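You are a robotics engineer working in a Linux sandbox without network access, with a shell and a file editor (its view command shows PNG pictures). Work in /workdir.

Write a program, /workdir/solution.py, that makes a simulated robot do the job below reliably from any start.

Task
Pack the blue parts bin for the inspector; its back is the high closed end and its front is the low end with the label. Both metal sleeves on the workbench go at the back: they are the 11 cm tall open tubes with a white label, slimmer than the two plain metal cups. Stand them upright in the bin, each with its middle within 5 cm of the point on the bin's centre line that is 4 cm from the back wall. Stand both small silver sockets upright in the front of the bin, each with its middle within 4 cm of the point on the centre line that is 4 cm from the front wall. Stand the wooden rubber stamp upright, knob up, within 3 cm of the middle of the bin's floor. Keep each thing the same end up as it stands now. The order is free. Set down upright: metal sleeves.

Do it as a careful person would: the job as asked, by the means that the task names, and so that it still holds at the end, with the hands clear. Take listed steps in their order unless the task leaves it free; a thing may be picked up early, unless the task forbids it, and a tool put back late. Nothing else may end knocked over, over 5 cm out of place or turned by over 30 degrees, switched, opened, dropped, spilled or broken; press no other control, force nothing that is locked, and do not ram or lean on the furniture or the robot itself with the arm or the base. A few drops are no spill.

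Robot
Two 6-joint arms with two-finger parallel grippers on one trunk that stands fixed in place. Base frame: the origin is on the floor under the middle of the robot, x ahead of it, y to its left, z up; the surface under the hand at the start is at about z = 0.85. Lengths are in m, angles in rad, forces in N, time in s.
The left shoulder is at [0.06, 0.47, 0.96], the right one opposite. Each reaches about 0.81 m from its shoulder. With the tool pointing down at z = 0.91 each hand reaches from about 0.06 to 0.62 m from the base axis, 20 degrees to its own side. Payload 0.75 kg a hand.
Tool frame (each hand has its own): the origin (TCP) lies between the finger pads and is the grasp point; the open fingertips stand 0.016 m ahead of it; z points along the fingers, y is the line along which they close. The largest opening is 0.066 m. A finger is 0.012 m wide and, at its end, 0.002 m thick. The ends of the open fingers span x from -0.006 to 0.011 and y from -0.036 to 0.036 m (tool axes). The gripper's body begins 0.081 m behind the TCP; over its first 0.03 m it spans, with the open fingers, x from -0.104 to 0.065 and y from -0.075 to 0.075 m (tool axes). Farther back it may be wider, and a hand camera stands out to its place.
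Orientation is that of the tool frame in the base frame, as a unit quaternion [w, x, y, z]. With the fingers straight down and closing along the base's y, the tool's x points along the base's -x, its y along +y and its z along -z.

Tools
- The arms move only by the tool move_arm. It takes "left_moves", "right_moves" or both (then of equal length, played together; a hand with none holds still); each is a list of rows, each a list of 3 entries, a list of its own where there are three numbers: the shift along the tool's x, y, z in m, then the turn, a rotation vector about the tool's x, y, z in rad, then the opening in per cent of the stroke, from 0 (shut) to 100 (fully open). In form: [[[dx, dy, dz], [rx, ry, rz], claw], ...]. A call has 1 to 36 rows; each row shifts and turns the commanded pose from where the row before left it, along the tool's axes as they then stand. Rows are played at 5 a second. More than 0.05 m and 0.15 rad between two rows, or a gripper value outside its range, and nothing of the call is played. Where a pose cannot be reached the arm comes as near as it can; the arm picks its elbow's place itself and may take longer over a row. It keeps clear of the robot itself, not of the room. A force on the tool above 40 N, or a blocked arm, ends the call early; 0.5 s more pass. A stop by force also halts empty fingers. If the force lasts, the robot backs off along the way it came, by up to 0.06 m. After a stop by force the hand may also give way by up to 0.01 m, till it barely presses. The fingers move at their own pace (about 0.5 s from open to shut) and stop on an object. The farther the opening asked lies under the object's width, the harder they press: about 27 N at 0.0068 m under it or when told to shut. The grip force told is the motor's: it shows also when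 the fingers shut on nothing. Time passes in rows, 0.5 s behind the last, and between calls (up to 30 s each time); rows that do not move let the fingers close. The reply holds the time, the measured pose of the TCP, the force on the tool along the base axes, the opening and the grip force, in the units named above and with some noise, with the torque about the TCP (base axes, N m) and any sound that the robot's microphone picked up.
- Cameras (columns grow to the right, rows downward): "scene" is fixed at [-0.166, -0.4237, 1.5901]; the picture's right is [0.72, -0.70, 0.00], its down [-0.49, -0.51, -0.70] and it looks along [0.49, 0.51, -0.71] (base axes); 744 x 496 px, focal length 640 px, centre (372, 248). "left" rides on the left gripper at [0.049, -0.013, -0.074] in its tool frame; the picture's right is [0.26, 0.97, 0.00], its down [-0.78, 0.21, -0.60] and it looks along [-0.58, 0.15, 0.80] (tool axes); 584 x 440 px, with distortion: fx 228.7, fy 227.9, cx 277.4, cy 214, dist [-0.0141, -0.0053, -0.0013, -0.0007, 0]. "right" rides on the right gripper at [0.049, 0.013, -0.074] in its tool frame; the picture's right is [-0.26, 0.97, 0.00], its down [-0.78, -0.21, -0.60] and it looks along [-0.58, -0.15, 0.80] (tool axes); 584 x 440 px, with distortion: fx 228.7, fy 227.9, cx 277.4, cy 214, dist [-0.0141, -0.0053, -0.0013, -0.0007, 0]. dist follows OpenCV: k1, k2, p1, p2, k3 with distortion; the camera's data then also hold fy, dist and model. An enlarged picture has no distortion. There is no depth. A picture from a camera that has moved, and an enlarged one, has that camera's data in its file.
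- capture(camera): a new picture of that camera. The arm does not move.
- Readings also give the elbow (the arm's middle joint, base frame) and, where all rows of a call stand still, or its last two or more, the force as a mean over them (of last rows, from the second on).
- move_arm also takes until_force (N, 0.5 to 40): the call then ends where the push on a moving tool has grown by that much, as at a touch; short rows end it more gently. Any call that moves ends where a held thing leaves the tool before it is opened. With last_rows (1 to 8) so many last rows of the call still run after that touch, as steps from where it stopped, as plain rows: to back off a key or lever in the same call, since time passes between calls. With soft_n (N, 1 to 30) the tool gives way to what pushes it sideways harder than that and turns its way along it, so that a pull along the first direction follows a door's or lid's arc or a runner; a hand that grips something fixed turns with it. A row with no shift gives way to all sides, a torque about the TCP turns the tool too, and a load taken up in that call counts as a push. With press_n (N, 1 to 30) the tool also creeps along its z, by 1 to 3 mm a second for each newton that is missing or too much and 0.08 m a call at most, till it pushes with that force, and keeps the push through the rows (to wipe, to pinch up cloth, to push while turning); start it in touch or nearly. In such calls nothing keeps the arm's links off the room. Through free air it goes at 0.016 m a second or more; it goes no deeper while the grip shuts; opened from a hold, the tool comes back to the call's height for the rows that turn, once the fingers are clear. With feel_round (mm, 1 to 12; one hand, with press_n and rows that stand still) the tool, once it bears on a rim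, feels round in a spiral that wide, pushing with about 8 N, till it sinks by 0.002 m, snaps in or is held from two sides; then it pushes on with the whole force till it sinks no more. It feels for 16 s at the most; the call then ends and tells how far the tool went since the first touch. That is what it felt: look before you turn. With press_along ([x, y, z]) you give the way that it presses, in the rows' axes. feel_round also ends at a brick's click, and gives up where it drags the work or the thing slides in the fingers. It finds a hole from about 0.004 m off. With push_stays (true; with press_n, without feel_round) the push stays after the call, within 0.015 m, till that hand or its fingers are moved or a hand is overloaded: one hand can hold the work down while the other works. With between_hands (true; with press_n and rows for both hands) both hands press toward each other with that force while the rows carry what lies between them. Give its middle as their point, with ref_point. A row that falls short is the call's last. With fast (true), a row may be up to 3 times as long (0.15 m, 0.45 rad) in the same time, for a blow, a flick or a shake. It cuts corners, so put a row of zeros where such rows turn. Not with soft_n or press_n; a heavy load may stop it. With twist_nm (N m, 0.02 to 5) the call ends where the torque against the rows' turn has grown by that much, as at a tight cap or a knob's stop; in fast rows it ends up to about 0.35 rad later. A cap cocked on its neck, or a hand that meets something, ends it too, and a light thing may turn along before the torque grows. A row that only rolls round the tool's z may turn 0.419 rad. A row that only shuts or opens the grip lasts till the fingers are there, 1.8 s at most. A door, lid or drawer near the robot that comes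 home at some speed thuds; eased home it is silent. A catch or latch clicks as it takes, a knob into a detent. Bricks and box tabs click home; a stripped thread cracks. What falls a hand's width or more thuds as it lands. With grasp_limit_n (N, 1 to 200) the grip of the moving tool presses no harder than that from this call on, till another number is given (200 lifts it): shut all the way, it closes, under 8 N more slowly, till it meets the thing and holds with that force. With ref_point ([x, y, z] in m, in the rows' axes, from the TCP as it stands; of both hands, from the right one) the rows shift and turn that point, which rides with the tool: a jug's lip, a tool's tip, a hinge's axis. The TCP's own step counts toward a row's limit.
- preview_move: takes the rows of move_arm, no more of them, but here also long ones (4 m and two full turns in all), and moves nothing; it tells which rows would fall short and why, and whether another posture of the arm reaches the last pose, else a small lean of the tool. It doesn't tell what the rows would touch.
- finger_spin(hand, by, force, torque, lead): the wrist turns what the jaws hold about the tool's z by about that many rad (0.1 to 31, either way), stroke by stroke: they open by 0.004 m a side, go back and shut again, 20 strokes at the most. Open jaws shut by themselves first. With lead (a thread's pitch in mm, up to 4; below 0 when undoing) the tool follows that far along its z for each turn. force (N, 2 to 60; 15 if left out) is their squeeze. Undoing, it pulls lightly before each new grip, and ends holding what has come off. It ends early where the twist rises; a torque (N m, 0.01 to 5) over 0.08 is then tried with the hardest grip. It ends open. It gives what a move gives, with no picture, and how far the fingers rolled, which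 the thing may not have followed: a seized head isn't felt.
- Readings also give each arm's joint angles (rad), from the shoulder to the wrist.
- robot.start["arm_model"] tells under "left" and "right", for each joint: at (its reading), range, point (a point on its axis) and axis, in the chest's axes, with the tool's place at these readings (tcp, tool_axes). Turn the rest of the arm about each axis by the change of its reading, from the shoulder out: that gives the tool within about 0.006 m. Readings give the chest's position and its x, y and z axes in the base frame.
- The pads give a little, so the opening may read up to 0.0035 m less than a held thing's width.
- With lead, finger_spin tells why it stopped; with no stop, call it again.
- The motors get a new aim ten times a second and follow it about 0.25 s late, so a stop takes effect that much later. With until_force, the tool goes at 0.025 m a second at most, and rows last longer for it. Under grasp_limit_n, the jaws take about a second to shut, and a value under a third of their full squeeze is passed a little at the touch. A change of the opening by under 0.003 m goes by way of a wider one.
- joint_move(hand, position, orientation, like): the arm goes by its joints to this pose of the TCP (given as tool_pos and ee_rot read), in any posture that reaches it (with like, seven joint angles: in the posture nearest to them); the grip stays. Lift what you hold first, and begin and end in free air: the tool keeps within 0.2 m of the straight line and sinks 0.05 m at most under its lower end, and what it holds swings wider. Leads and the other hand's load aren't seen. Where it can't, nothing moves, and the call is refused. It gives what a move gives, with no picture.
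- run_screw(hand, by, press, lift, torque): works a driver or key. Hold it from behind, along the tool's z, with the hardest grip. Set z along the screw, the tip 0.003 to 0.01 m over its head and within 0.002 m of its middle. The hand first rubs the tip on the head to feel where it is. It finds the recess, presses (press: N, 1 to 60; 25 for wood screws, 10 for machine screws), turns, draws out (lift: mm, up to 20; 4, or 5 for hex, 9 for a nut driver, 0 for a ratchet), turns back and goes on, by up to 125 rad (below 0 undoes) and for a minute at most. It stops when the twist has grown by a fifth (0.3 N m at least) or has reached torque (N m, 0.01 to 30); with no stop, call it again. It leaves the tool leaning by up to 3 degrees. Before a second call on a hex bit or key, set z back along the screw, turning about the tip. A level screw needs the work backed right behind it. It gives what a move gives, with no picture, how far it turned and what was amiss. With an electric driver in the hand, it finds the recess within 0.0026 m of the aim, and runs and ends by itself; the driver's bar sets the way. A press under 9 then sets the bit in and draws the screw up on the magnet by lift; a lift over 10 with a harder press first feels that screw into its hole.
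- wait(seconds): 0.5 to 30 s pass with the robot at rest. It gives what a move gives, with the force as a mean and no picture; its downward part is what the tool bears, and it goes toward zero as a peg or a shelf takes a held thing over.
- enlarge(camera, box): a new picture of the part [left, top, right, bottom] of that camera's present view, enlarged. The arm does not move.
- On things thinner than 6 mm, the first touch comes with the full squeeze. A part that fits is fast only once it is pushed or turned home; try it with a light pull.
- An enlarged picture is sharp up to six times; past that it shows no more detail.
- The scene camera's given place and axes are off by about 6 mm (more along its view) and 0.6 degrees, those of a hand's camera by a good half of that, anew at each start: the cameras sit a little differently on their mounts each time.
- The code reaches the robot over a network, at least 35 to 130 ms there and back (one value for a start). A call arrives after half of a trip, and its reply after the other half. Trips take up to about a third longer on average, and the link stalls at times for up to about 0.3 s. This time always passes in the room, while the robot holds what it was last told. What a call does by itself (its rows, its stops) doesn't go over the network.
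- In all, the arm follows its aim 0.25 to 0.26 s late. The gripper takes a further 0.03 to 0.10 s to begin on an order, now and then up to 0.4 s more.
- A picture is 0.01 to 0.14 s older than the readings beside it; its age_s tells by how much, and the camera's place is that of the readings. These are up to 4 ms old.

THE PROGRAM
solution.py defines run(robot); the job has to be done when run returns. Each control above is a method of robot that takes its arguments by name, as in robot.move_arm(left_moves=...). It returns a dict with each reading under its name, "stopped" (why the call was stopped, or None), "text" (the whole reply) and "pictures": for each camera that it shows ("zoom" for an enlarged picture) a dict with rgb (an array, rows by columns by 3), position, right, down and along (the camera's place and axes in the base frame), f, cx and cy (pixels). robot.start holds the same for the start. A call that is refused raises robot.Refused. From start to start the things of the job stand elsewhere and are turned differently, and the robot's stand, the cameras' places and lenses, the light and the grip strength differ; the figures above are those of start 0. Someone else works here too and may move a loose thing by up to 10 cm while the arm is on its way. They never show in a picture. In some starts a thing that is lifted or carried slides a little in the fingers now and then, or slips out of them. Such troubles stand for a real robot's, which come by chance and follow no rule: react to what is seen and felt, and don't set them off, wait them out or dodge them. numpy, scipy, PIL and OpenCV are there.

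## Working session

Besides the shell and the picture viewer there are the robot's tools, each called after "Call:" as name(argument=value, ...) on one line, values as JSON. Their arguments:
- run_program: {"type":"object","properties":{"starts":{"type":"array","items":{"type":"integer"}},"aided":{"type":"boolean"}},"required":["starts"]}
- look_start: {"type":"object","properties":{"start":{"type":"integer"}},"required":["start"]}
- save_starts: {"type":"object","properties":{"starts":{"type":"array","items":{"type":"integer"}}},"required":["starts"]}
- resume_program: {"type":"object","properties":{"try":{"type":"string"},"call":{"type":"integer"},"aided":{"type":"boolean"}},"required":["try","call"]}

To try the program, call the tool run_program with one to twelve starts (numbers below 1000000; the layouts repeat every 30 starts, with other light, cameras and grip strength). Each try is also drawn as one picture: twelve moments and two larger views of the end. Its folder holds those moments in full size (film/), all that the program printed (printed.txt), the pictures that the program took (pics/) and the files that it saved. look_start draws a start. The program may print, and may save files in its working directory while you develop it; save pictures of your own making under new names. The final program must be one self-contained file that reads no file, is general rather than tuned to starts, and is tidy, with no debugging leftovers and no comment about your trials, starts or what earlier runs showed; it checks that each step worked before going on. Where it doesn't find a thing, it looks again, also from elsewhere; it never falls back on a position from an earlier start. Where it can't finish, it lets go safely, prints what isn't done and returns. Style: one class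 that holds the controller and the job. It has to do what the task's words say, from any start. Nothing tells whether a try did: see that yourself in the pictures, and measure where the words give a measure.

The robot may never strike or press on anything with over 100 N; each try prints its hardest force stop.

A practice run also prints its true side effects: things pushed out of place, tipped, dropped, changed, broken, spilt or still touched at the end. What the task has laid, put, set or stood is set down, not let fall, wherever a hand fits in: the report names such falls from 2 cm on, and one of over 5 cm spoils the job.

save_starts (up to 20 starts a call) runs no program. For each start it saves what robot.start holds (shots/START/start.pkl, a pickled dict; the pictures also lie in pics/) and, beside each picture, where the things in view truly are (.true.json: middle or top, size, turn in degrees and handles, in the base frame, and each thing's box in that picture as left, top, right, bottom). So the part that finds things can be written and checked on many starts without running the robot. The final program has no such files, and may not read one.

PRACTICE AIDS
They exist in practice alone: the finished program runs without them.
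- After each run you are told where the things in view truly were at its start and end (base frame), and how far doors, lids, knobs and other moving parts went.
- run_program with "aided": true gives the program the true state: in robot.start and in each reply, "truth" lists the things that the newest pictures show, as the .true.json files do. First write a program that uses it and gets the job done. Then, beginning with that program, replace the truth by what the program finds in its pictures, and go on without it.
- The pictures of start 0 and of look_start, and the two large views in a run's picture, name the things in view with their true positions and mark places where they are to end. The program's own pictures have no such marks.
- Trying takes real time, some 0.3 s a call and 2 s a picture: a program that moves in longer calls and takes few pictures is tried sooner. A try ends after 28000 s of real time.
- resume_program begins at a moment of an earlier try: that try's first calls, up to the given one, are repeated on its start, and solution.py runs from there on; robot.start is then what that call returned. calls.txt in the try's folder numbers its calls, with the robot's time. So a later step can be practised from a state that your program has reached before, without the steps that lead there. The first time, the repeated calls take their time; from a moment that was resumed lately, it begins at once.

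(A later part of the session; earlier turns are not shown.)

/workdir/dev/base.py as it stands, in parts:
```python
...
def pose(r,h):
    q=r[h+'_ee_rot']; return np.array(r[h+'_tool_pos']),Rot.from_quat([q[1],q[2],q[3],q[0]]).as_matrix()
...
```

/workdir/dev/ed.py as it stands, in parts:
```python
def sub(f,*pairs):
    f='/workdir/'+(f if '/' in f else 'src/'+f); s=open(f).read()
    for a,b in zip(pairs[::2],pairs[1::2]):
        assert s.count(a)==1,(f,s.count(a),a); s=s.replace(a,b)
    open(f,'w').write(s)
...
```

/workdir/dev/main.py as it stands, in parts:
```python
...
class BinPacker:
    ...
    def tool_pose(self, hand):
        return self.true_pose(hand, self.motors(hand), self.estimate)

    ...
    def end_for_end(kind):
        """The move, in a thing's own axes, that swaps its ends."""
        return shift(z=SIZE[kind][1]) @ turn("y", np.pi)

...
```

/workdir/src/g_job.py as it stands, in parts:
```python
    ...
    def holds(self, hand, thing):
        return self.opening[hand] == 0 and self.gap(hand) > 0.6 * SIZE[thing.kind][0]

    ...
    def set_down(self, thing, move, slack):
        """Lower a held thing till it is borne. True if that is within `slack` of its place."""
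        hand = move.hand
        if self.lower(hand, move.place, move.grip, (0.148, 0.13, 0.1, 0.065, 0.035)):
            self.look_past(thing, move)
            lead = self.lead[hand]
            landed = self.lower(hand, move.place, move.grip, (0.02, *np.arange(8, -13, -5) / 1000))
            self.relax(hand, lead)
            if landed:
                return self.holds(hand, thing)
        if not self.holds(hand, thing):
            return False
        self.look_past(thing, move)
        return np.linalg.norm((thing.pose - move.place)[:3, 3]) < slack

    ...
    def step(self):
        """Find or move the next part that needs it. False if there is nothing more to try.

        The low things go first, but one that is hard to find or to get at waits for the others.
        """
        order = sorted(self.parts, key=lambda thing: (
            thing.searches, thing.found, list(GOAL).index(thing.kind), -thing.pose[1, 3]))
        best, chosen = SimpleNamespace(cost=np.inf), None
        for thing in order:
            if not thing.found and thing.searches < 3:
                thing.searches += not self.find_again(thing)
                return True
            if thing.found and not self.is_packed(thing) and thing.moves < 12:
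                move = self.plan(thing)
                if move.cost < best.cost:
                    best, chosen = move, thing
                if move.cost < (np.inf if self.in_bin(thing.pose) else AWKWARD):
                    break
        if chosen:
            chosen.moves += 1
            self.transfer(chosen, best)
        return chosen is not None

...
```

```bash
cd /workdir && cat src/a_head.py src/consts.py src/b_motion.py src/z_tail.py
```

```text
"""Pack the blue parts bin: sleeves at the back, sockets in front, stamp in the middle.

Poses are 4 x 4 matrices in the base frame. The bin's own frame has its origin on the
bench under the bin's middle, x toward its back wall and z up.
"""
from functools import cache
from itertools import product
from types import SimpleNamespace

import cv2
import numpy as np
from scipy.spatial.transform import Rotation

# The robot.
HANDS = ("left", "right")
SIDE = {"left": 1.0, "right": -1.0}
SHOULDER = {hand: np.array([0.06, 0.47 * SIDE[hand], 0.96]) for hand in HANDS}
UPPER_ARM, FOREARM, WRIST_TO_TCP = 0.3059, 0.3, 0.1997
STROKE = 0.066
TOOL_DOWN = np.diag([-1.0, 1.0, -1.0, 1.0])
WRIST_TO_TOOL = np.array([[0, 0, 1, WRIST_TO_TCP], [0, 1, 0, 0], [-1, 0, 0, 0], [0, 0, 0, 1.0]])
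DEAD_BAND = np.array([0.0016, 0.009, 0.004, 0.0016, 0.002, 0.002])  # the part made up for, rad
TOUCHING, PRESSING = 4.4, 6.8  # torques that hold a shoulder up, its friction included, N m

# What the calibration estimates, as parts of one vector, and how well it is known at first.
OFFSETS = {"left": slice(0, 6), "right": slice(6, 12)}
STAND = {"left": slice(12, 18), "right": slice(18, 24)}
MOUNT = {"left": slice(24, 30), "right": slice(30, 36), "scene": slice(36, 42)}
BIN = slice(42, 45)
FIRST_DOUBT = np.array([0.02, 0.007, 0.008, 0.04, 0.035, 0.05] * 2
                       + [0.004, 0.003, 0.002, 0.005, 0.005, 0.001] * 2
                       + [0.003, 0.003, 0.006, 0.005, 0.005, 0.005] * 2
                       + [0.005, 0.005, 0.01, 0.01, 0.01, 0.01] + [0.05, 0.05, 0.3])
VIEW_SLACK = np.array([0.0007] * 3 + [0.0025] * 3)

# The bench and the bin. Lengths and widths are halves.
BENCH = 0.85
BIN_HEIGHT, BIN_FRONT_HEIGHT, BIN_FLOOR = 0.123, 0.0645, 0.004
BIN_TOP, BIN_BOTTOM, BIN_INSIDE = (0.1175, 0.0742), (0.1143, 0.0716), (0.1088, 0.0665)
#CONSTANTS


def shift(x=0.0, y=0.0, z=0.0):
    """Pose that only shifts; arrays give a stack of poses."""
    offset = np.stack(np.broadcast_arrays(x, y, z), -1)
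    pose = np.tile(np.eye(4), offset.shape[:-1] + (1, 1))
    pose[..., :3, 3] = offset
    return pose


def turn(axis, angle):
    """Pose that only turns about "x", "y" or "z"; an array gives a stack of poses."""
    i, j = {"x": (1, 2), "y": (2, 0), "z": (0, 1)}[axis]
    pose = np.tile(np.eye(4), np.shape(angle) + (1, 1))
    pose[..., i, i] = pose[..., j, j] = np.cos(angle)
    pose[..., j, i] = np.sin(angle)
    pose[..., i, j] = -np.sin(angle)
    return pose


def nudge(six):
    """Pose from a shift and a rotation vector."""
    six = np.asarray(six, float)
    pose = shift(six[..., 0], six[..., 1], six[..., 2])
    pose[..., :3, :3] = Rotation.from_rotvec(six[..., 3:]).as_matrix()
    return pose


def step_between(first, second):
    """Shift and rotation vector from one pose to another, in the first one's axes."""
    change = np.linalg.inv(first) @ second
    return np.r_[change[:3, 3], Rotation.from_matrix(change[:3, :3]).as_rotvec()]


def carry_points(pose, points):
    """Points given in a pose's axes, in the outer frame."""
    return points @ np.swapaxes(pose[..., :3, :3], -1, -2) + pose[..., None, :3, 3]


def unit(vectors):
    return vectors / (np.linalg.norm(vectors, axis=-1, keepdims=True) + 1e-12)


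def sample(image, pixels):
    """Interpolated values of an image at a 2-D array of pixel positions; zero outside."""
    return cv2.remap(image, pixels.astype(np.float32), None, cv2.INTER_LINEAR)


def blueness(rgb):
    """From -1 for red to 1 for blue."""
    return (rgb[..., 2] - rgb[..., 0]) / (rgb[..., 2] + rgb[..., 0] + 20.0)


def is_wood(rgb):
    red, green, blue = np.moveaxis(rgb + 5.0, -1, 0)
    return (red > 1.13 * green) & (red < 1.9 * green) & (green > 1.2 * blue)


class BinPacker:
    """The controller and the job."""

    def __init__(self, robot):
        self.robot = robot
        self.readings = robot.start
        self.aim = {hand: self.read_pose(hand) for hand in HANDS}
        self.opening = {hand: 100.0 for hand in HANDS}
        self.lead = {hand: np.zeros(6) for hand in HANDS}
        self.last_way = {hand: np.zeros(6) for hand in HANDS}
        self.told_mount = {
            hand: np.linalg.inv(self.aim[hand]) @ self.told_pose(robot.start["pictures"][hand])
            for hand in HANDS}
        self.estimate = np.zeros(len(FIRST_DOUBT))
        self.doubt = np.diag(FIRST_DOUBT ** 2)
        self.shape = self.bin_shape()
        self.things = []
        self.first_views = []
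        self.work_area = None
BENCH_AREA = ((0.16, 0.78), (-0.68, 0.68))  # what is searched, in x and y
BIN_MOUTH, BIN_LIP, BIN_POST = (0.113, 0.0705), 0.009, 0.009

# The gripper, in tool axes. A finger's sections: z, its x range, its y range beyond the gap.
FINGER = ((0.0165, (-0.003, 0.01), (-0.001, 0.003)),
          (-0.025, (-0.017, 0.018), (0.002, 0.021)),
          (-0.05, (-0.03, 0.028), (0.005, 0.027)),
          (-0.069, (-0.02, 0.02), (0.005, 0.027)))
# The corners of an open finger's silhouette in the hand camera.
FINGER_CORNERS = np.array([[-0.0158, 0.0364, -0.025], [-0.0014, 0.0325, 0.0162],
                           [0.0089, 0.0326, 0.0162], [0.0163, 0.0535, -0.025]])
PAD_X = 0.0037
# The body's parts: a half width along y, and a profile in x and z.
BODY = ((0.075, ((-0.038, -0.095), (-0.02, -0.069), (0.02, -0.069), (0.03, -0.095))),
        (0.022, ((-0.042, -0.085), (-0.043, -0.113), (-0.06, -0.113), (-0.106, -0.094),
                 (-0.118, -0.115), (-0.08, -0.14))),
        (0.026, ((0.044, -0.072), (0.056, -0.069), (0.066, -0.08), (0.064, -0.11))),
        (0.04, ((-0.045, -0.14), (-0.04, -0.24))),
        (0.04, ((0.035, -0.12), (0.04, -0.24))))

# The things: radius and height. A thing's frame has its origin in its foot and z along it.
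SIZE = {"socket": (0.009, 0.028), "sleeve": (0.0293, 0.11), "stamp": (0.0162, 0.078),
        "cup": (0.036, 0.12), "housing": (0.055, 0.29)}
STAMP_BASE = (0.0307, 0.0147, 0.015)  # half length, half width, height
KNOB_HEIGHT, SLEEVE_BORE = 0.0605, 0.0273
LABEL_EDGES, LABEL_ARC = (0.07, 0.09), 1.1  # heights on a sleeve, and the angle round it
GROOVE, HEX_CORNER, SQUARE_CORNER = 0.01, 0.0076, 0.0067  # a socket's: a height and two radii
COUNT = {"housing": 1, "sleeve": 2, "cup": 2, "stamp": 1, "socket": 2}
# The likeness at which a thing counts as seen.
CONVINCING = {"housing": 0.37, "sleeve": 0.47, "cup": 0.35, "stamp": 0.38, "socket": 0.42}
CLOSE_PROOF, MARK_PROOF = 0.52, 0.15  # in enlarged views: of a thing, and of which end is which
# The gain in likeness that proves a slide in the fingers, and the further gain per rad of swing.
SLIDE_PROOF = {"sleeve": (0.03, 0.5), "stamp": (0.1, 0.2), "socket": (0.18, 0.22)}

# Where they are to stand: a point on the bin's centre line and the distance allowed from it.
GOAL = {"socket": (-0.0705, 0.04), "stamp": (0.0, 0.03), "sleeve": (0.0705, 0.05)}
# The spots to choose from, as x and y values in the bin's frame.
SLOTS = {"socket": ((-0.075, -0.066, -0.056), np.arange(-4, 5) * 0.007),
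         "stamp": ((-0.016, -0.008), (-0.011, 0, 0.011)),
         "sleeve": ((0.045, 0.05), (-0.034, 0.034))}

# Ways to hold them, the deepest first: a height on the thing, its z in the tool, and a cost.
HOLDS = {"socket": ((0.013, 0.008, 0), (0.015, 0.01, 4), (0.017, 0.0125, 14)),
         "stamp": ((KNOB_HEIGHT, -0.013, 0), (KNOB_HEIGHT, -0.004, 3), (KNOB_HEIGHT, 0.006, 14)),
         "sleeve": ((0.078, 0.005, 0), (0.086, 0.005, 1.5), (0.094, 0.006, 5))}
HEADINGS = np.radians(np.arange(0, 360, 15))
PITCHES = np.radians([-55, -45, -35, -27, -20, -14, -9, -4, 0, 3, 7, 13, 22, 35, 45, 55])
RIGHTING_PITCHES = np.radians([-110, -90, -70, -50, -40, 40, 50, 70, 90, 110])
CARRY = 0.165  # how high things are carried
REGRIP = 10.0  # the cost of setting a thing down on the way
AWKWARD = 80.0  # the cost of a move that is better left for later

# Stations from which a hand camera looks at a point: see BinPacker.viewpoint.
OVERVIEW = (((0.33, 0.33), (0.42, 0.95, -0.6, 0.0)), ((0.33, 0.38), (0.46, 0.95, 0.0, 0.0)),
            ((0.36, 0.22), (0.5, 0.85, 0.1, -0.7)), ((0.3, 0.12), (0.5, 0.75, 0.0, 0.0)))
ROUND_THE_BIN = ((0.55, 0.8, 0.25, -1.7), (0.56, 0.66, 0.0, -0.8), (0.55, 0.76, -0.35, 0.0),
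                 (0.56, 0.7, 0.0, 1.9), (0.42, 0.95, 0.0, 1.0), (0.44, 0.95, 0.45, 0.0))
ROUND_A_SPOT = ((0.5, 0.75, 0.3, -0.6), (0.56, 0.62, 0.0, 0.0), (0.5, 0.75, -0.3, 0.6))

    # ------------------------------------------------------------------ kinematics

    @staticmethod
    def forward(hand, joints):
        """Tool pose at these joint angles."""
        q = np.moveaxis(joints, -1, 0)
        return (shift(*SHOULDER[hand]) @ turn("z", q[0]) @ turn("y", q[1]) @ shift(UPPER_ARM)
                @ turn("y", q[2]) @ shift(FOREARM) @ turn("x", q[3]) @ turn("y", q[4])
                @ turn("x", q[5]) @ WRIST_TO_TOOL)

    @staticmethod
    def wrist(hand, pose):
        """The wrist's place, from the shoulder."""
        return pose[..., :3, 3] - WRIST_TO_TCP * pose[..., :3, 2] - SHOULDER[hand]

    def stretch(self, hand, pose):
        """The wrist's distance from the shoulder."""
        return np.linalg.norm(self.wrist(hand, pose), axis=-1)

    def joints(self, hand, pose):
        """Joint angles for a tool pose, with the elbow up."""
        wrist = self.wrist(hand, pose)
        span = np.clip(np.linalg.norm(wrist, axis=-1), 0.02, UPPER_ARM + FOREARM - 1e-6)
        heading = np.arctan2(wrist[..., 1], wrist[..., 0])
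        rise = np.arctan2(wrist[..., 2], np.hypot(wrist[..., 0], wrist[..., 1]))
        spare = UPPER_ARM ** 2 - FOREARM ** 2
        upper = rise + np.arccos((span ** 2 + spare) / (2 * UPPER_ARM * span))
        fore = rise - np.arccos((span ** 2 - spare) / (2 * FOREARM * span))
        rest = turn("y", fore) @ turn("z", -heading) @ pose @ np.linalg.inv(WRIST_TO_TOOL)
        return np.stack([heading, -upper, upper - fore,
                         np.arctan2(rest[..., 1, 0], -rest[..., 2, 0]),
                         np.arccos(np.clip(rest[..., 0, 0], -1, 1)),
                         np.arctan2(rest[..., 0, 1], rest[..., 0, 2])], -1)

    def within_limits(self, hand, pose):
        """Whether the joints keep clear of their ends and of the straight wrist."""
        q = np.moveaxis(self.motors_for(hand, pose), -1, 0)
        return ((q[2] < 2.5) & (abs(q[3]) < 1.3) & (q[4] > 0.4) & (q[4] < 2.12)
                & (abs(q[5]) < 2.85))

    def read_pose(self, hand):
        """Tool pose as the motors tell it."""
        w, x, y, z = self.readings[f"{hand}_ee_rot"]
        pose = shift(*self.readings[f"{hand}_tool_pos"])
        pose[:3, :3] = Rotation.from_quat([x, y, z, w]).as_matrix()
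        return pose

    @staticmethod
    def stand(hand, estimate):
        """How an arm as a whole sits off its told place."""
        return shift(*SHOULDER[hand]) @ nudge(estimate[STAND[hand]]) @ shift(*-SHOULDER[hand])

    def true_pose(self, hand, motors, estimate):
        """Where the tool truly is when the motors read these angles."""
        return self.stand(hand, estimate) @ self.forward(hand, motors + estimate[OFFSETS[hand]])

    def motors_for(self, hand, pose):
        """What the motors read when the tool truly is at this pose."""
        pose = np.linalg.inv(self.stand(hand, self.estimate)) @ pose
        return self.joints(hand, pose) - self.estimate[OFFSETS[hand]]

    def motors(self, hand):
        return self.joints(hand, self.read_pose(hand))

    def tool_pose(self, hand):
        return self.true_pose(hand, self.motors(hand), self.estimate)

    def gap(self, hand):
        return self.readings[f"{hand}_finger_gap"]

    def support(self, hand):
        """The torque about the shoulder with which the hand is pushed up."""
        lever = self.read_pose(hand)[:3, 3] - SHOULDER[hand]
        force, torque = self.readings[f"{hand}_wrist_force"], self.readings[f"{hand}_ft_torque"]
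        return (np.cross(lever, force) + torque) @ -turn("z", self.motors(hand)[0])[:3, 1]

    # ---------------------------------------------------------------------- motion

    def between(self, hand, first, last, parts):
        """Poses along a straight way; the wrist rolls the way round that its range allows."""
        tilt = np.cross(first[:3, 2], last[:3, 2])
        tilt = unit(tilt) * np.arctan2(np.linalg.norm(tilt), first[:3, 2] @ last[:3, 2])
        poses = np.tile(first, (len(parts), 1, 1))
        poses[:, :3, 3] += np.outer(parts, last[:3, 3] - first[:3, 3])
        poses[:, :3, :3] = Rotation.from_rotvec(np.outer(parts, tilt)).as_matrix() @ first[:3, :3]
        start, end = self.joints(hand, first)[5], self.joints(hand, last)[5]
        return poses @ turn("z", start + parts * (end - start) - self.joints(hand, poses)[:, 5])

    def send(self, hand, rows):
        """Have the robot play these rows. True if it played them all."""
        try:
            self.readings = self.robot.move_arm(**{f"{hand}_moves": rows})
        except self.robot.Refused:
            return False
        return not self.readings["stopped"] and "out of reach" not in self.readings["text"]

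    def play(self, hand, aims, speed):
        """Send the arm through these commanded poses. True if it went all the way."""
        rows = []
        for aim in aims:
            for count in range(1, 400):
                poses = self.between(hand, self.aim[hand], aim, np.linspace(0, 1, count + 1))
                steps = np.array([step_between(*pair) for pair in zip(poses, poses[1:])])
                length, angle = np.linalg.norm(steps.reshape(-1, 2, 3), axis=2).max(0)
                if length <= speed / 5 and angle <= min(0.14, 0.03 + 0.6 * speed):
                    break
            rows += [[step[:3].tolist(), step[3:].tolist(), self.opening[hand]] for step in steps]
            self.aim[hand] = aim
        for begin in range(0, len(rows), 36):
            if not self.send(hand, rows[begin:begin + 36]):
                self.aim[hand] = self.read_pose(hand)
                self.lead[hand], self.last_way[hand] = np.zeros((2, 6))
                return False
        return True

    def travel(self, hand, *poses, speed=0.22):
        """Go through these true poses, to within a centimetre or two."""
        way = np.vstack([self.motors(hand), self.motors_for(hand, np.array(poses))])
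        self.lead[hand], self.last_way[hand] = np.zeros(6), np.sign(way[-1] - way[-2])
        return self.play(hand, self.forward(hand, way[1:]), speed)

    def creep(self, hand, pose, speed=0.03):
        """One slow step to a true pose nearby. True if it was not stopped.

        The command leads by what the last step missed, and by the friction of joints that reverse.
        """
        now, goal = self.motors(hand), self.motors_for(hand, pose)
        missed = self.joints(hand, self.aim[hand]) - self.lead[hand] - now
        way = np.where(abs(goal - now) > DEAD_BAND, np.sign(goal - now), self.last_way[hand])
        lead = self.lead[hand] + 0.7 * missed + (way - self.last_way[hand]) * DEAD_BAND
        self.lead[hand], self.last_way[hand] = np.clip(lead, -0.06, 0.06), way
        return self.play(hand, [self.forward(hand, goal + self.lead[hand])], speed)

    def relax(self, hand, lead):
        """Stop pressing: command the pose that the hand has got to, with a lead for free air."""
        self.lead[hand] = lead
        self.play(hand, [self.forward(hand, self.motors(hand) + lead)], 0.03)

    def set_gap(self, hand, gap):
        """Open or shut the fingers with the arm at rest."""
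        self.opening[hand] = float(np.clip(100 * gap / STROKE, 0, 100))
        self.play(hand, [self.aim[hand]] * 3, 0.05)

    def park(self, hand):
        """Lift the empty hand and take it out of the way of the other."""
        pose = shift(0.27, 0.5 * SIDE[hand], 1.14) @ TOOL_DOWN
        if np.linalg.norm((self.tool_pose(hand) - pose)[:3, 3]) > 0.05:
            self.rise(hand)
            self.opening[hand] = 100.0
            self.cruise(hand, pose)

    def make_ready(self, hand):
        """Park the other hand and raise this one."""
        self.park(HANDS[1 - HANDS.index(hand)])
        self.rise(hand)

    def cruise(self, hand, pose, load=None):
        """Travel above the things, swerving back and up where a tall one is near the way.

        `load` are points on what the hand holds, in tool axes; they are kept above the bin.
        """
        start = self.tool_pose(hand)
        length, angle = np.linalg.norm(step_between(start, pose).reshape(2, 3), axis=1)
        parts = np.linspace(0, 1, 3 + int(max(length / 0.08, angle / 0.27)))[:-1]
        way = self.between(hand, start, pose, parts[1:] if load is None else parts)
        way = self.eased(hand, way)
        for _ in range(8):
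            way[self.hand_room(way) < 0.02, :3, 3] += (-0.012, 0, 0.004)
            if load is not None:
                lowest = carry_points(self.eased(hand, way), load)[..., 2].min(1)
                way[:, 2, 3] += np.clip(BENCH + CARRY - lowest, 0, 0.01)
        return self.travel(hand, *self.eased(hand, way), pose, speed=0.22 if load is None else 0.15)

    def rise(self, hand, height=1.06):
        """Take the hand up to where it clears the bin and the things."""
        pose = self.tool_pose(hand)
        if pose[2, 3] < height - 0.02:
            self.travel(hand, self.eased(hand, shift(z=height - pose[2, 3]) @ pose))

    def eased(self, hand, pose, pivot=(0.0, 0.0, 0.0), limit=0.58):
        """The pose leant outward, about a point of the tool, till the arm reaches it."""
        centre = carry_points(pose, np.asarray(pivot)[..., None, :])[..., 0, :]
        inward = SHOULDER[hand] + self.estimate[STAND[hand]][:3] - centre
        lever = self.wrist(hand, pose) + SHOULDER[hand] - centre
        far, long = np.linalg.norm(inward, axis=-1), np.linalg.norm(lever, axis=-1)
        now = np.arccos(np.clip((inward * lever).sum(-1) / (far * long), -1, 1))
        most = np.arccos(np.clip((far ** 2 + long ** 2 - limit ** 2) / (2 * far * long), -1, 1))
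        lean = unit(np.cross(lever, inward)) * np.maximum(now - most, 0)[..., None]
        swing = Rotation.from_rotvec(lean.reshape(-1, 3)).as_matrix().reshape(lean.shape + (3,))
        eased = pose.copy()
        eased[..., :3, 3] -= centre
        eased[..., :3, :] = swing @ eased[..., :3, :]
        eased[..., :3, 3] += centre
        return eased


def run(robot):
    BinPacker(robot).run()
```

```bash
cd /workdir && cat src/f_look.py
```

```text
    # --------------------------------------------------------------- looking around

    def look_from(self, hand, spot, stations, zoom=1):
        """Views of a spot on the bench from those stations at which the empty hand is safe."""
        self.make_ready(hand)
        self.opening[hand] = 100.0
        target, views = np.r_[spot[:2], BENCH + 0.04], []
        for span, rise, swing, roll in stations:
            pose = self.viewpoint(hand, target, span, rise, swing, roll * SIDE[hand])
            if self.within_limits(hand, pose) and self.hand_room(pose[None]) > 0.025:
                self.cruise(hand, pose)
                views.append(self.look(hand, target, zoom))
        return views

    def overview(self, hand):
        """Views of a hand's half of the bench."""
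        return [view for (x, y), station in OVERVIEW
                for view in self.look_from(hand, (x, y * SIDE[hand]), [station])]

    @staticmethod
    def agreement(views):
        """The part of the bin's expected edges that the last fit has found in these views."""
        return sum(view.matched for view in views) / (sum(view.expected for view in views) + 5)

    def survey(self):
        """Look at the bench and the bin from all sides and calibrate on the bin.

        Gives the hand cameras' views, or none if the bin doesn't fit them.
        """
        self.estimate, self.doubt = np.zeros(len(FIRST_DOUBT)), np.diag(FIRST_DOUBT ** 2)
        for hand in HANDS:
            self.park(hand)
        views = [self.look("scene")]
        for hand in HANDS:
            views += self.overview(hand)
            self.estimate[BIN] = self.search_bin(views)
            views += self.look_from(hand, self.estimate[BIN], ROUND_THE_BIN)
            self.calibrate_mount(hand, views)
        self.estimate[BIN] = self.search_bin(views)
        self.calibrate(views, (40, 30, 20, 12, 6, 4, 3, 3))
        fits = [self.agreement([view]) > 0.35 for view in views[1:] if view.expected > 25]
        return views[1:] if len(fits) > 8 and np.mean(fits) > 0.85 else []

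    def take_stock(self, views):
        """List the things and the obstacles, and mark out where things may be set down."""
        self.first_views = views
        for kind, count in COUNT.items():
            sightings = self.search(views, kind, (0, 0), 1)
            for _ in range(count):
                thing = SimpleNamespace(kind=kind, pose=self.bin_pose, found=False, ends_known=True,
                                        set_down=False, searches=0, moves=0)
                self.things.append(thing)
                for likeness, pose in sightings:
                    if likeness > CONVINCING[kind] and self.may_be(thing, views, likeness, pose):
                        thing.pose, thing.found = pose, True
                        break
        corners = np.array(list(product((-1, 1), (-1, 1), (0,)))) * (np.r_[BIN_TOP, 0] - 0.03)
        spots = [thing.pose[:3, 3] for thing in self.parts if thing.found]
        self.work_area = cv2.convexHull(
            np.float32([*spots, *carry_points(self.bin_pose, corners)])[:, :2].copy())

    @property
    def parts(self):
        """The things that are to be packed."""
        return [thing for thing in self.things if thing.kind in GOAL]

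    def may_be(self, thing, views, likeness, pose):
        """Whether a sighting can be of this thing, and is not of the bin or of another thing."""
        radius, height = SIZE[thing.kind]
        core = np.outer(np.linspace(0.25, 0.75, 5) * height, (0, 0, 1))
        if self.clearance(self.obstacles(thing, pose), pose[None], core) < 0.3 * radius:
            return False
        return thing.kind != "sleeve" or self.refine_flat(views, "cup", pose, 0.004)[1] < likeness

    def refine_flat(self, views, kind, pose, step):
        """The likeliest pose, and its likeness, of a thing slid a little over its ground."""
        round_on_end = kind != "stamp" and abs(pose[2, 2]) > 0.99
        axes = shift(*self.middle(kind, pose))
        spin = 0 if round_on_end else 0.04
        return self.refine(views, kind, pose, axes, (step, step, 0, 0, 0, spin))

    def shows(self, view, kind, pose):
        """Whether a view has a thing at this pose near and in plain sight."""
        points = carry_points(pose, self.thing_points(kind) * (0.8, 0.8, 1))
        free = sample(view.free, self.project(view, points)[None])[0] > 0.99
        near = np.linalg.norm(points.mean(0) - view.pose[:3, 3]) < 0.002 * view.focal[0]
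        return near and (free & ~self.hidden(view, kind, points)).mean() > 0.72

    def review(self, views):
        """Check the parts in plain sight: one that isn't there is lost, a near one is measured."""
        for thing in self.parts:
            showing = [view for view in views
                       if thing.found and self.shows(view, thing.kind, thing.pose)]
            if showing:
                aside = min(np.linalg.norm((view.pose - thing.pose)[:2, 3]) for view in showing)
                step = 0.0015 + 0.005 * aside
                pose, likeness = self.refine_flat(showing, thing.kind, thing.pose, step)
                thing.found = likeness > 0.85 * CONVINCING[thing.kind]
                if thing.found and aside < 0.17:
                    thing.pose = pose

    def track_bin(self, views):
        """Fit the bin's place anew and take its contents along. False if it doesn't fit."""
        before, estimate, doubt = self.bin_pose, self.estimate, self.doubt
        contents = [thing for thing in self.parts if self.in_bin(thing.pose)]
        for moved in (False, True):
            self.estimate, self.doubt = estimate.copy(), doubt.copy()
            self.doubt[BIN, BIN] += np.diag(FIRST_DOUBT[BIN] * (1 if moved else 0.04)) ** 2
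            if moved:
                self.estimate[BIN] = self.search_bin([*views, self.look("scene")])
            self.calibrate(views, (40, 30, 20) * moved + (12, 8, 5, 3))
            if self.agreement(views) > 0.35:
                for thing in contents:
                    thing.pose = self.bin_pose @ np.linalg.inv(before) @ thing.pose
                return True
        self.estimate, self.doubt = estimate, doubt
        for view in views:
            view.pose = self.camera_pose(view, estimate)
        return False

    @staticmethod
    def hands_by_distance(spot):
        return sorted(HANDS, key=lambda hand: np.linalg.norm(SHOULDER[hand][:2] - spot[:2]))

    def sightings(self, views, thing, spot, reach):
        """Poses near a spot at which a part may stand or lie, the likeliest and nearest first.

        Nothing lay at first, so what looked like a lying thing even then counts for less.
        """
        if not views:
            return []
        found = self.search(views, thing.kind, spot, reach)
        for likeness, pose in self.search(views, thing.kind, spot, reach, fallen=True):
            before = self.likeness(self.first_views, thing.kind, pose[None])[0]
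            found.append((likeness - max(before - 0.15, 0), pose))
        found.sort(key=lambda seen: min(np.linalg.norm(seen[1][:2, 3] - spot[:2]), 0.2) - seen[0])
        return [pose for likeness, pose in found if likeness > 0.7 * CONVINCING[thing.kind]
                and self.may_be(thing, views, likeness, pose)]

    def close_fits(self, views, kind, pose):
        """A thing fitted to each enlarged view that shows it: the view, the pose, the likeness."""
        return [(view.enlarged, *self.refine_flat([view.enlarged], kind, pose, 0.002))
                for view in views if self.shows(view.enlarged, kind, pose)]

    def tell_ends(self, kind, fits):
        """By how much the marks speak for a thing's fitted poses, against those end for end."""
        if kind == "stamp" or not fits:
            return float(kind == "stamp")
        spins = turn("z", np.radians(np.arange(0, 360, 5)))
        ways = np.concatenate([spins, self.end_for_end(kind) @ spins])
        scores = np.mean([self.likeness([view], kind, pose @ ways, self.marks)
                          for view, pose, _ in fits], 0)
        return scores[:len(spins)].max() - scores[len(spins):].max()

    def examine(self, thing, spot):
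        """Look closely whether a part is at a spot, and which way round. True if it is there.

        Where no mark shows, its top is taken to point as before, or away from where it fell.
        """
        views, fits = [], []
        for hand in self.hands_by_distance(spot):
            if len(fits) < 2:
                views += self.look_from(hand, spot, ROUND_A_SPOT, zoom=3)
                poses = self.sightings(views, thing, spot, 1.7 * SIZE[thing.kind][0])
                options = [(pose, self.close_fits(views, thing.kind, pose)) for pose in poses]
                pose, fits = max(options, default=(None, []),
                                 key=lambda option: sum(fit[2] - CLOSE_PROOF for fit in option[1]))
        if sum(fit[2] - CLOSE_PROOF for fit in fits) <= 0:
            return False
        verdict = self.tell_ends(thing.kind, fits)
        if abs(verdict) < MARK_PROOF and thing.kind == "sleeve":
            for hand in HANDS:
                self.park(hand)
            scene = self.look("scene", self.middle(thing.kind, pose), zoom=3)
            verdict += self.tell_ends(thing.kind, self.close_fits([scene], thing.kind, pose))
        marked = abs(verdict) > MARK_PROOF
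        if not marked:
            away = (self.middle(thing.kind, pose) - thing.pose[:3, 3]) * (1, 1, 0)
            verdict = pose[:3, 2] @ (thing.pose[:3, 2] + 3 * away)
        thing.ends_known = marked or (pose[2, 2] > 0.9 and (thing.ends_known or thing.moves > 7))
        thing.pose, thing.found = pose if verdict > 0 else pose @ self.end_for_end(thing.kind), True
        return True

    def find_again(self, thing):
        """Look for a lost part: around its last place with each hand, then all over."""
        spot = self.middle(thing.kind, thing.pose)
        hands = self.hands_by_distance(spot)
        views, examined = [], []
        for hand, reach in zip(hands + hands[::-1], (0.17, 0.3, 0, 1)):
            nearby = 0 < reach < 1
            more = self.look_from(hand, spot, ROUND_A_SPOT) if nearby else self.overview(hand)
            if self.in_bin(thing.pose):
                self.track_bin(more)
            views += more
            self.review(views)
            for pose in self.sightings(views, thing, spot, reach)[:3]:
                middle = self.middle(thing.kind, pose)
                if all(np.linalg.norm(middle - other) > SIZE[thing.kind][0] for other in examined):
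                    if self.examine(thing, middle):
                        return True
                    examined.append(middle)
        return False
```

```bash
cd /workdir/dev && python - <<'EOF'
from ed import sub
sub('g_job.py',
"""            if not self.holds(hand, thing):
                thing.pose = self.tool_pose(hand) @ np.linalg.inv(move.grip)
""",
"""            if not self.holds(hand, thing):
                print(f"A {thing.kind} has slipped out of the {hand} hand.")
                thing.pose = self.tool_pose(hand) @ np.linalg.inv(move.grip)
""",
"""            if not thing.found and thing.searches < 3:
""",
"""            if not thing.found and thing.searches < 3:
                print(f"A {thing.kind} is missing; looking for it.")
""")
sub('f_look.py',
"""        thing.pose, thing.found = pose if verdict > 0 else pose @ self.end_for_end(thing.kind), True
        return True
""",
"""        thing.pose, thing.found = pose if verdict > 0 else pose @ self.end_for_end(thing.kind), True
        if thing.pose[2, 2] < 0.9:
            print(f"A {thing.kind} has to be stood upright again.")
        return True
""")
EOF
cd /workdir && sh dev/build.sh && diff dev/main.py dev/good_023.py; cp dev/main.py solution.py && python -c "import ast;ast.parse(open('solution.py').read())" && awk 'length>100' solution.py | wc -l && cat dev/measure.py
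```

```text
1318,1319d1317
<         if thing.pose[2, 2] < 0.9:
<             print(f"A {thing.kind} has to be stood upright again.")
1499d1496
<                 print(f"A {thing.kind} has slipped out of the {hand} hand.")
1541d1537
<                 print(f"A {thing.kind} is missing; looking for it.")
0
import sys,numpy as np
for l in sys.stdin:
    v=list(map(float,l.split())); n=int(v[0]); b=np.array(v[1:3]); a=np.radians(v[3]+90); u=np.array([np.cos(a),np.sin(a)]); P=np.reshape(v[4:],(5,2))
    d=[np.linalg.norm(p-b-g*u) for p,g in zip(P,(-70.5,-70.5,0,70.5,70.5))]
    print(n,'sockets %.0f %.0f (40)  stamp %.0f (30)  sleeves %.0f %.0f (50)'%tuple(d),'OK' if all(np.less(d,(40,40,30,50,50))) else 'FAIL')
```

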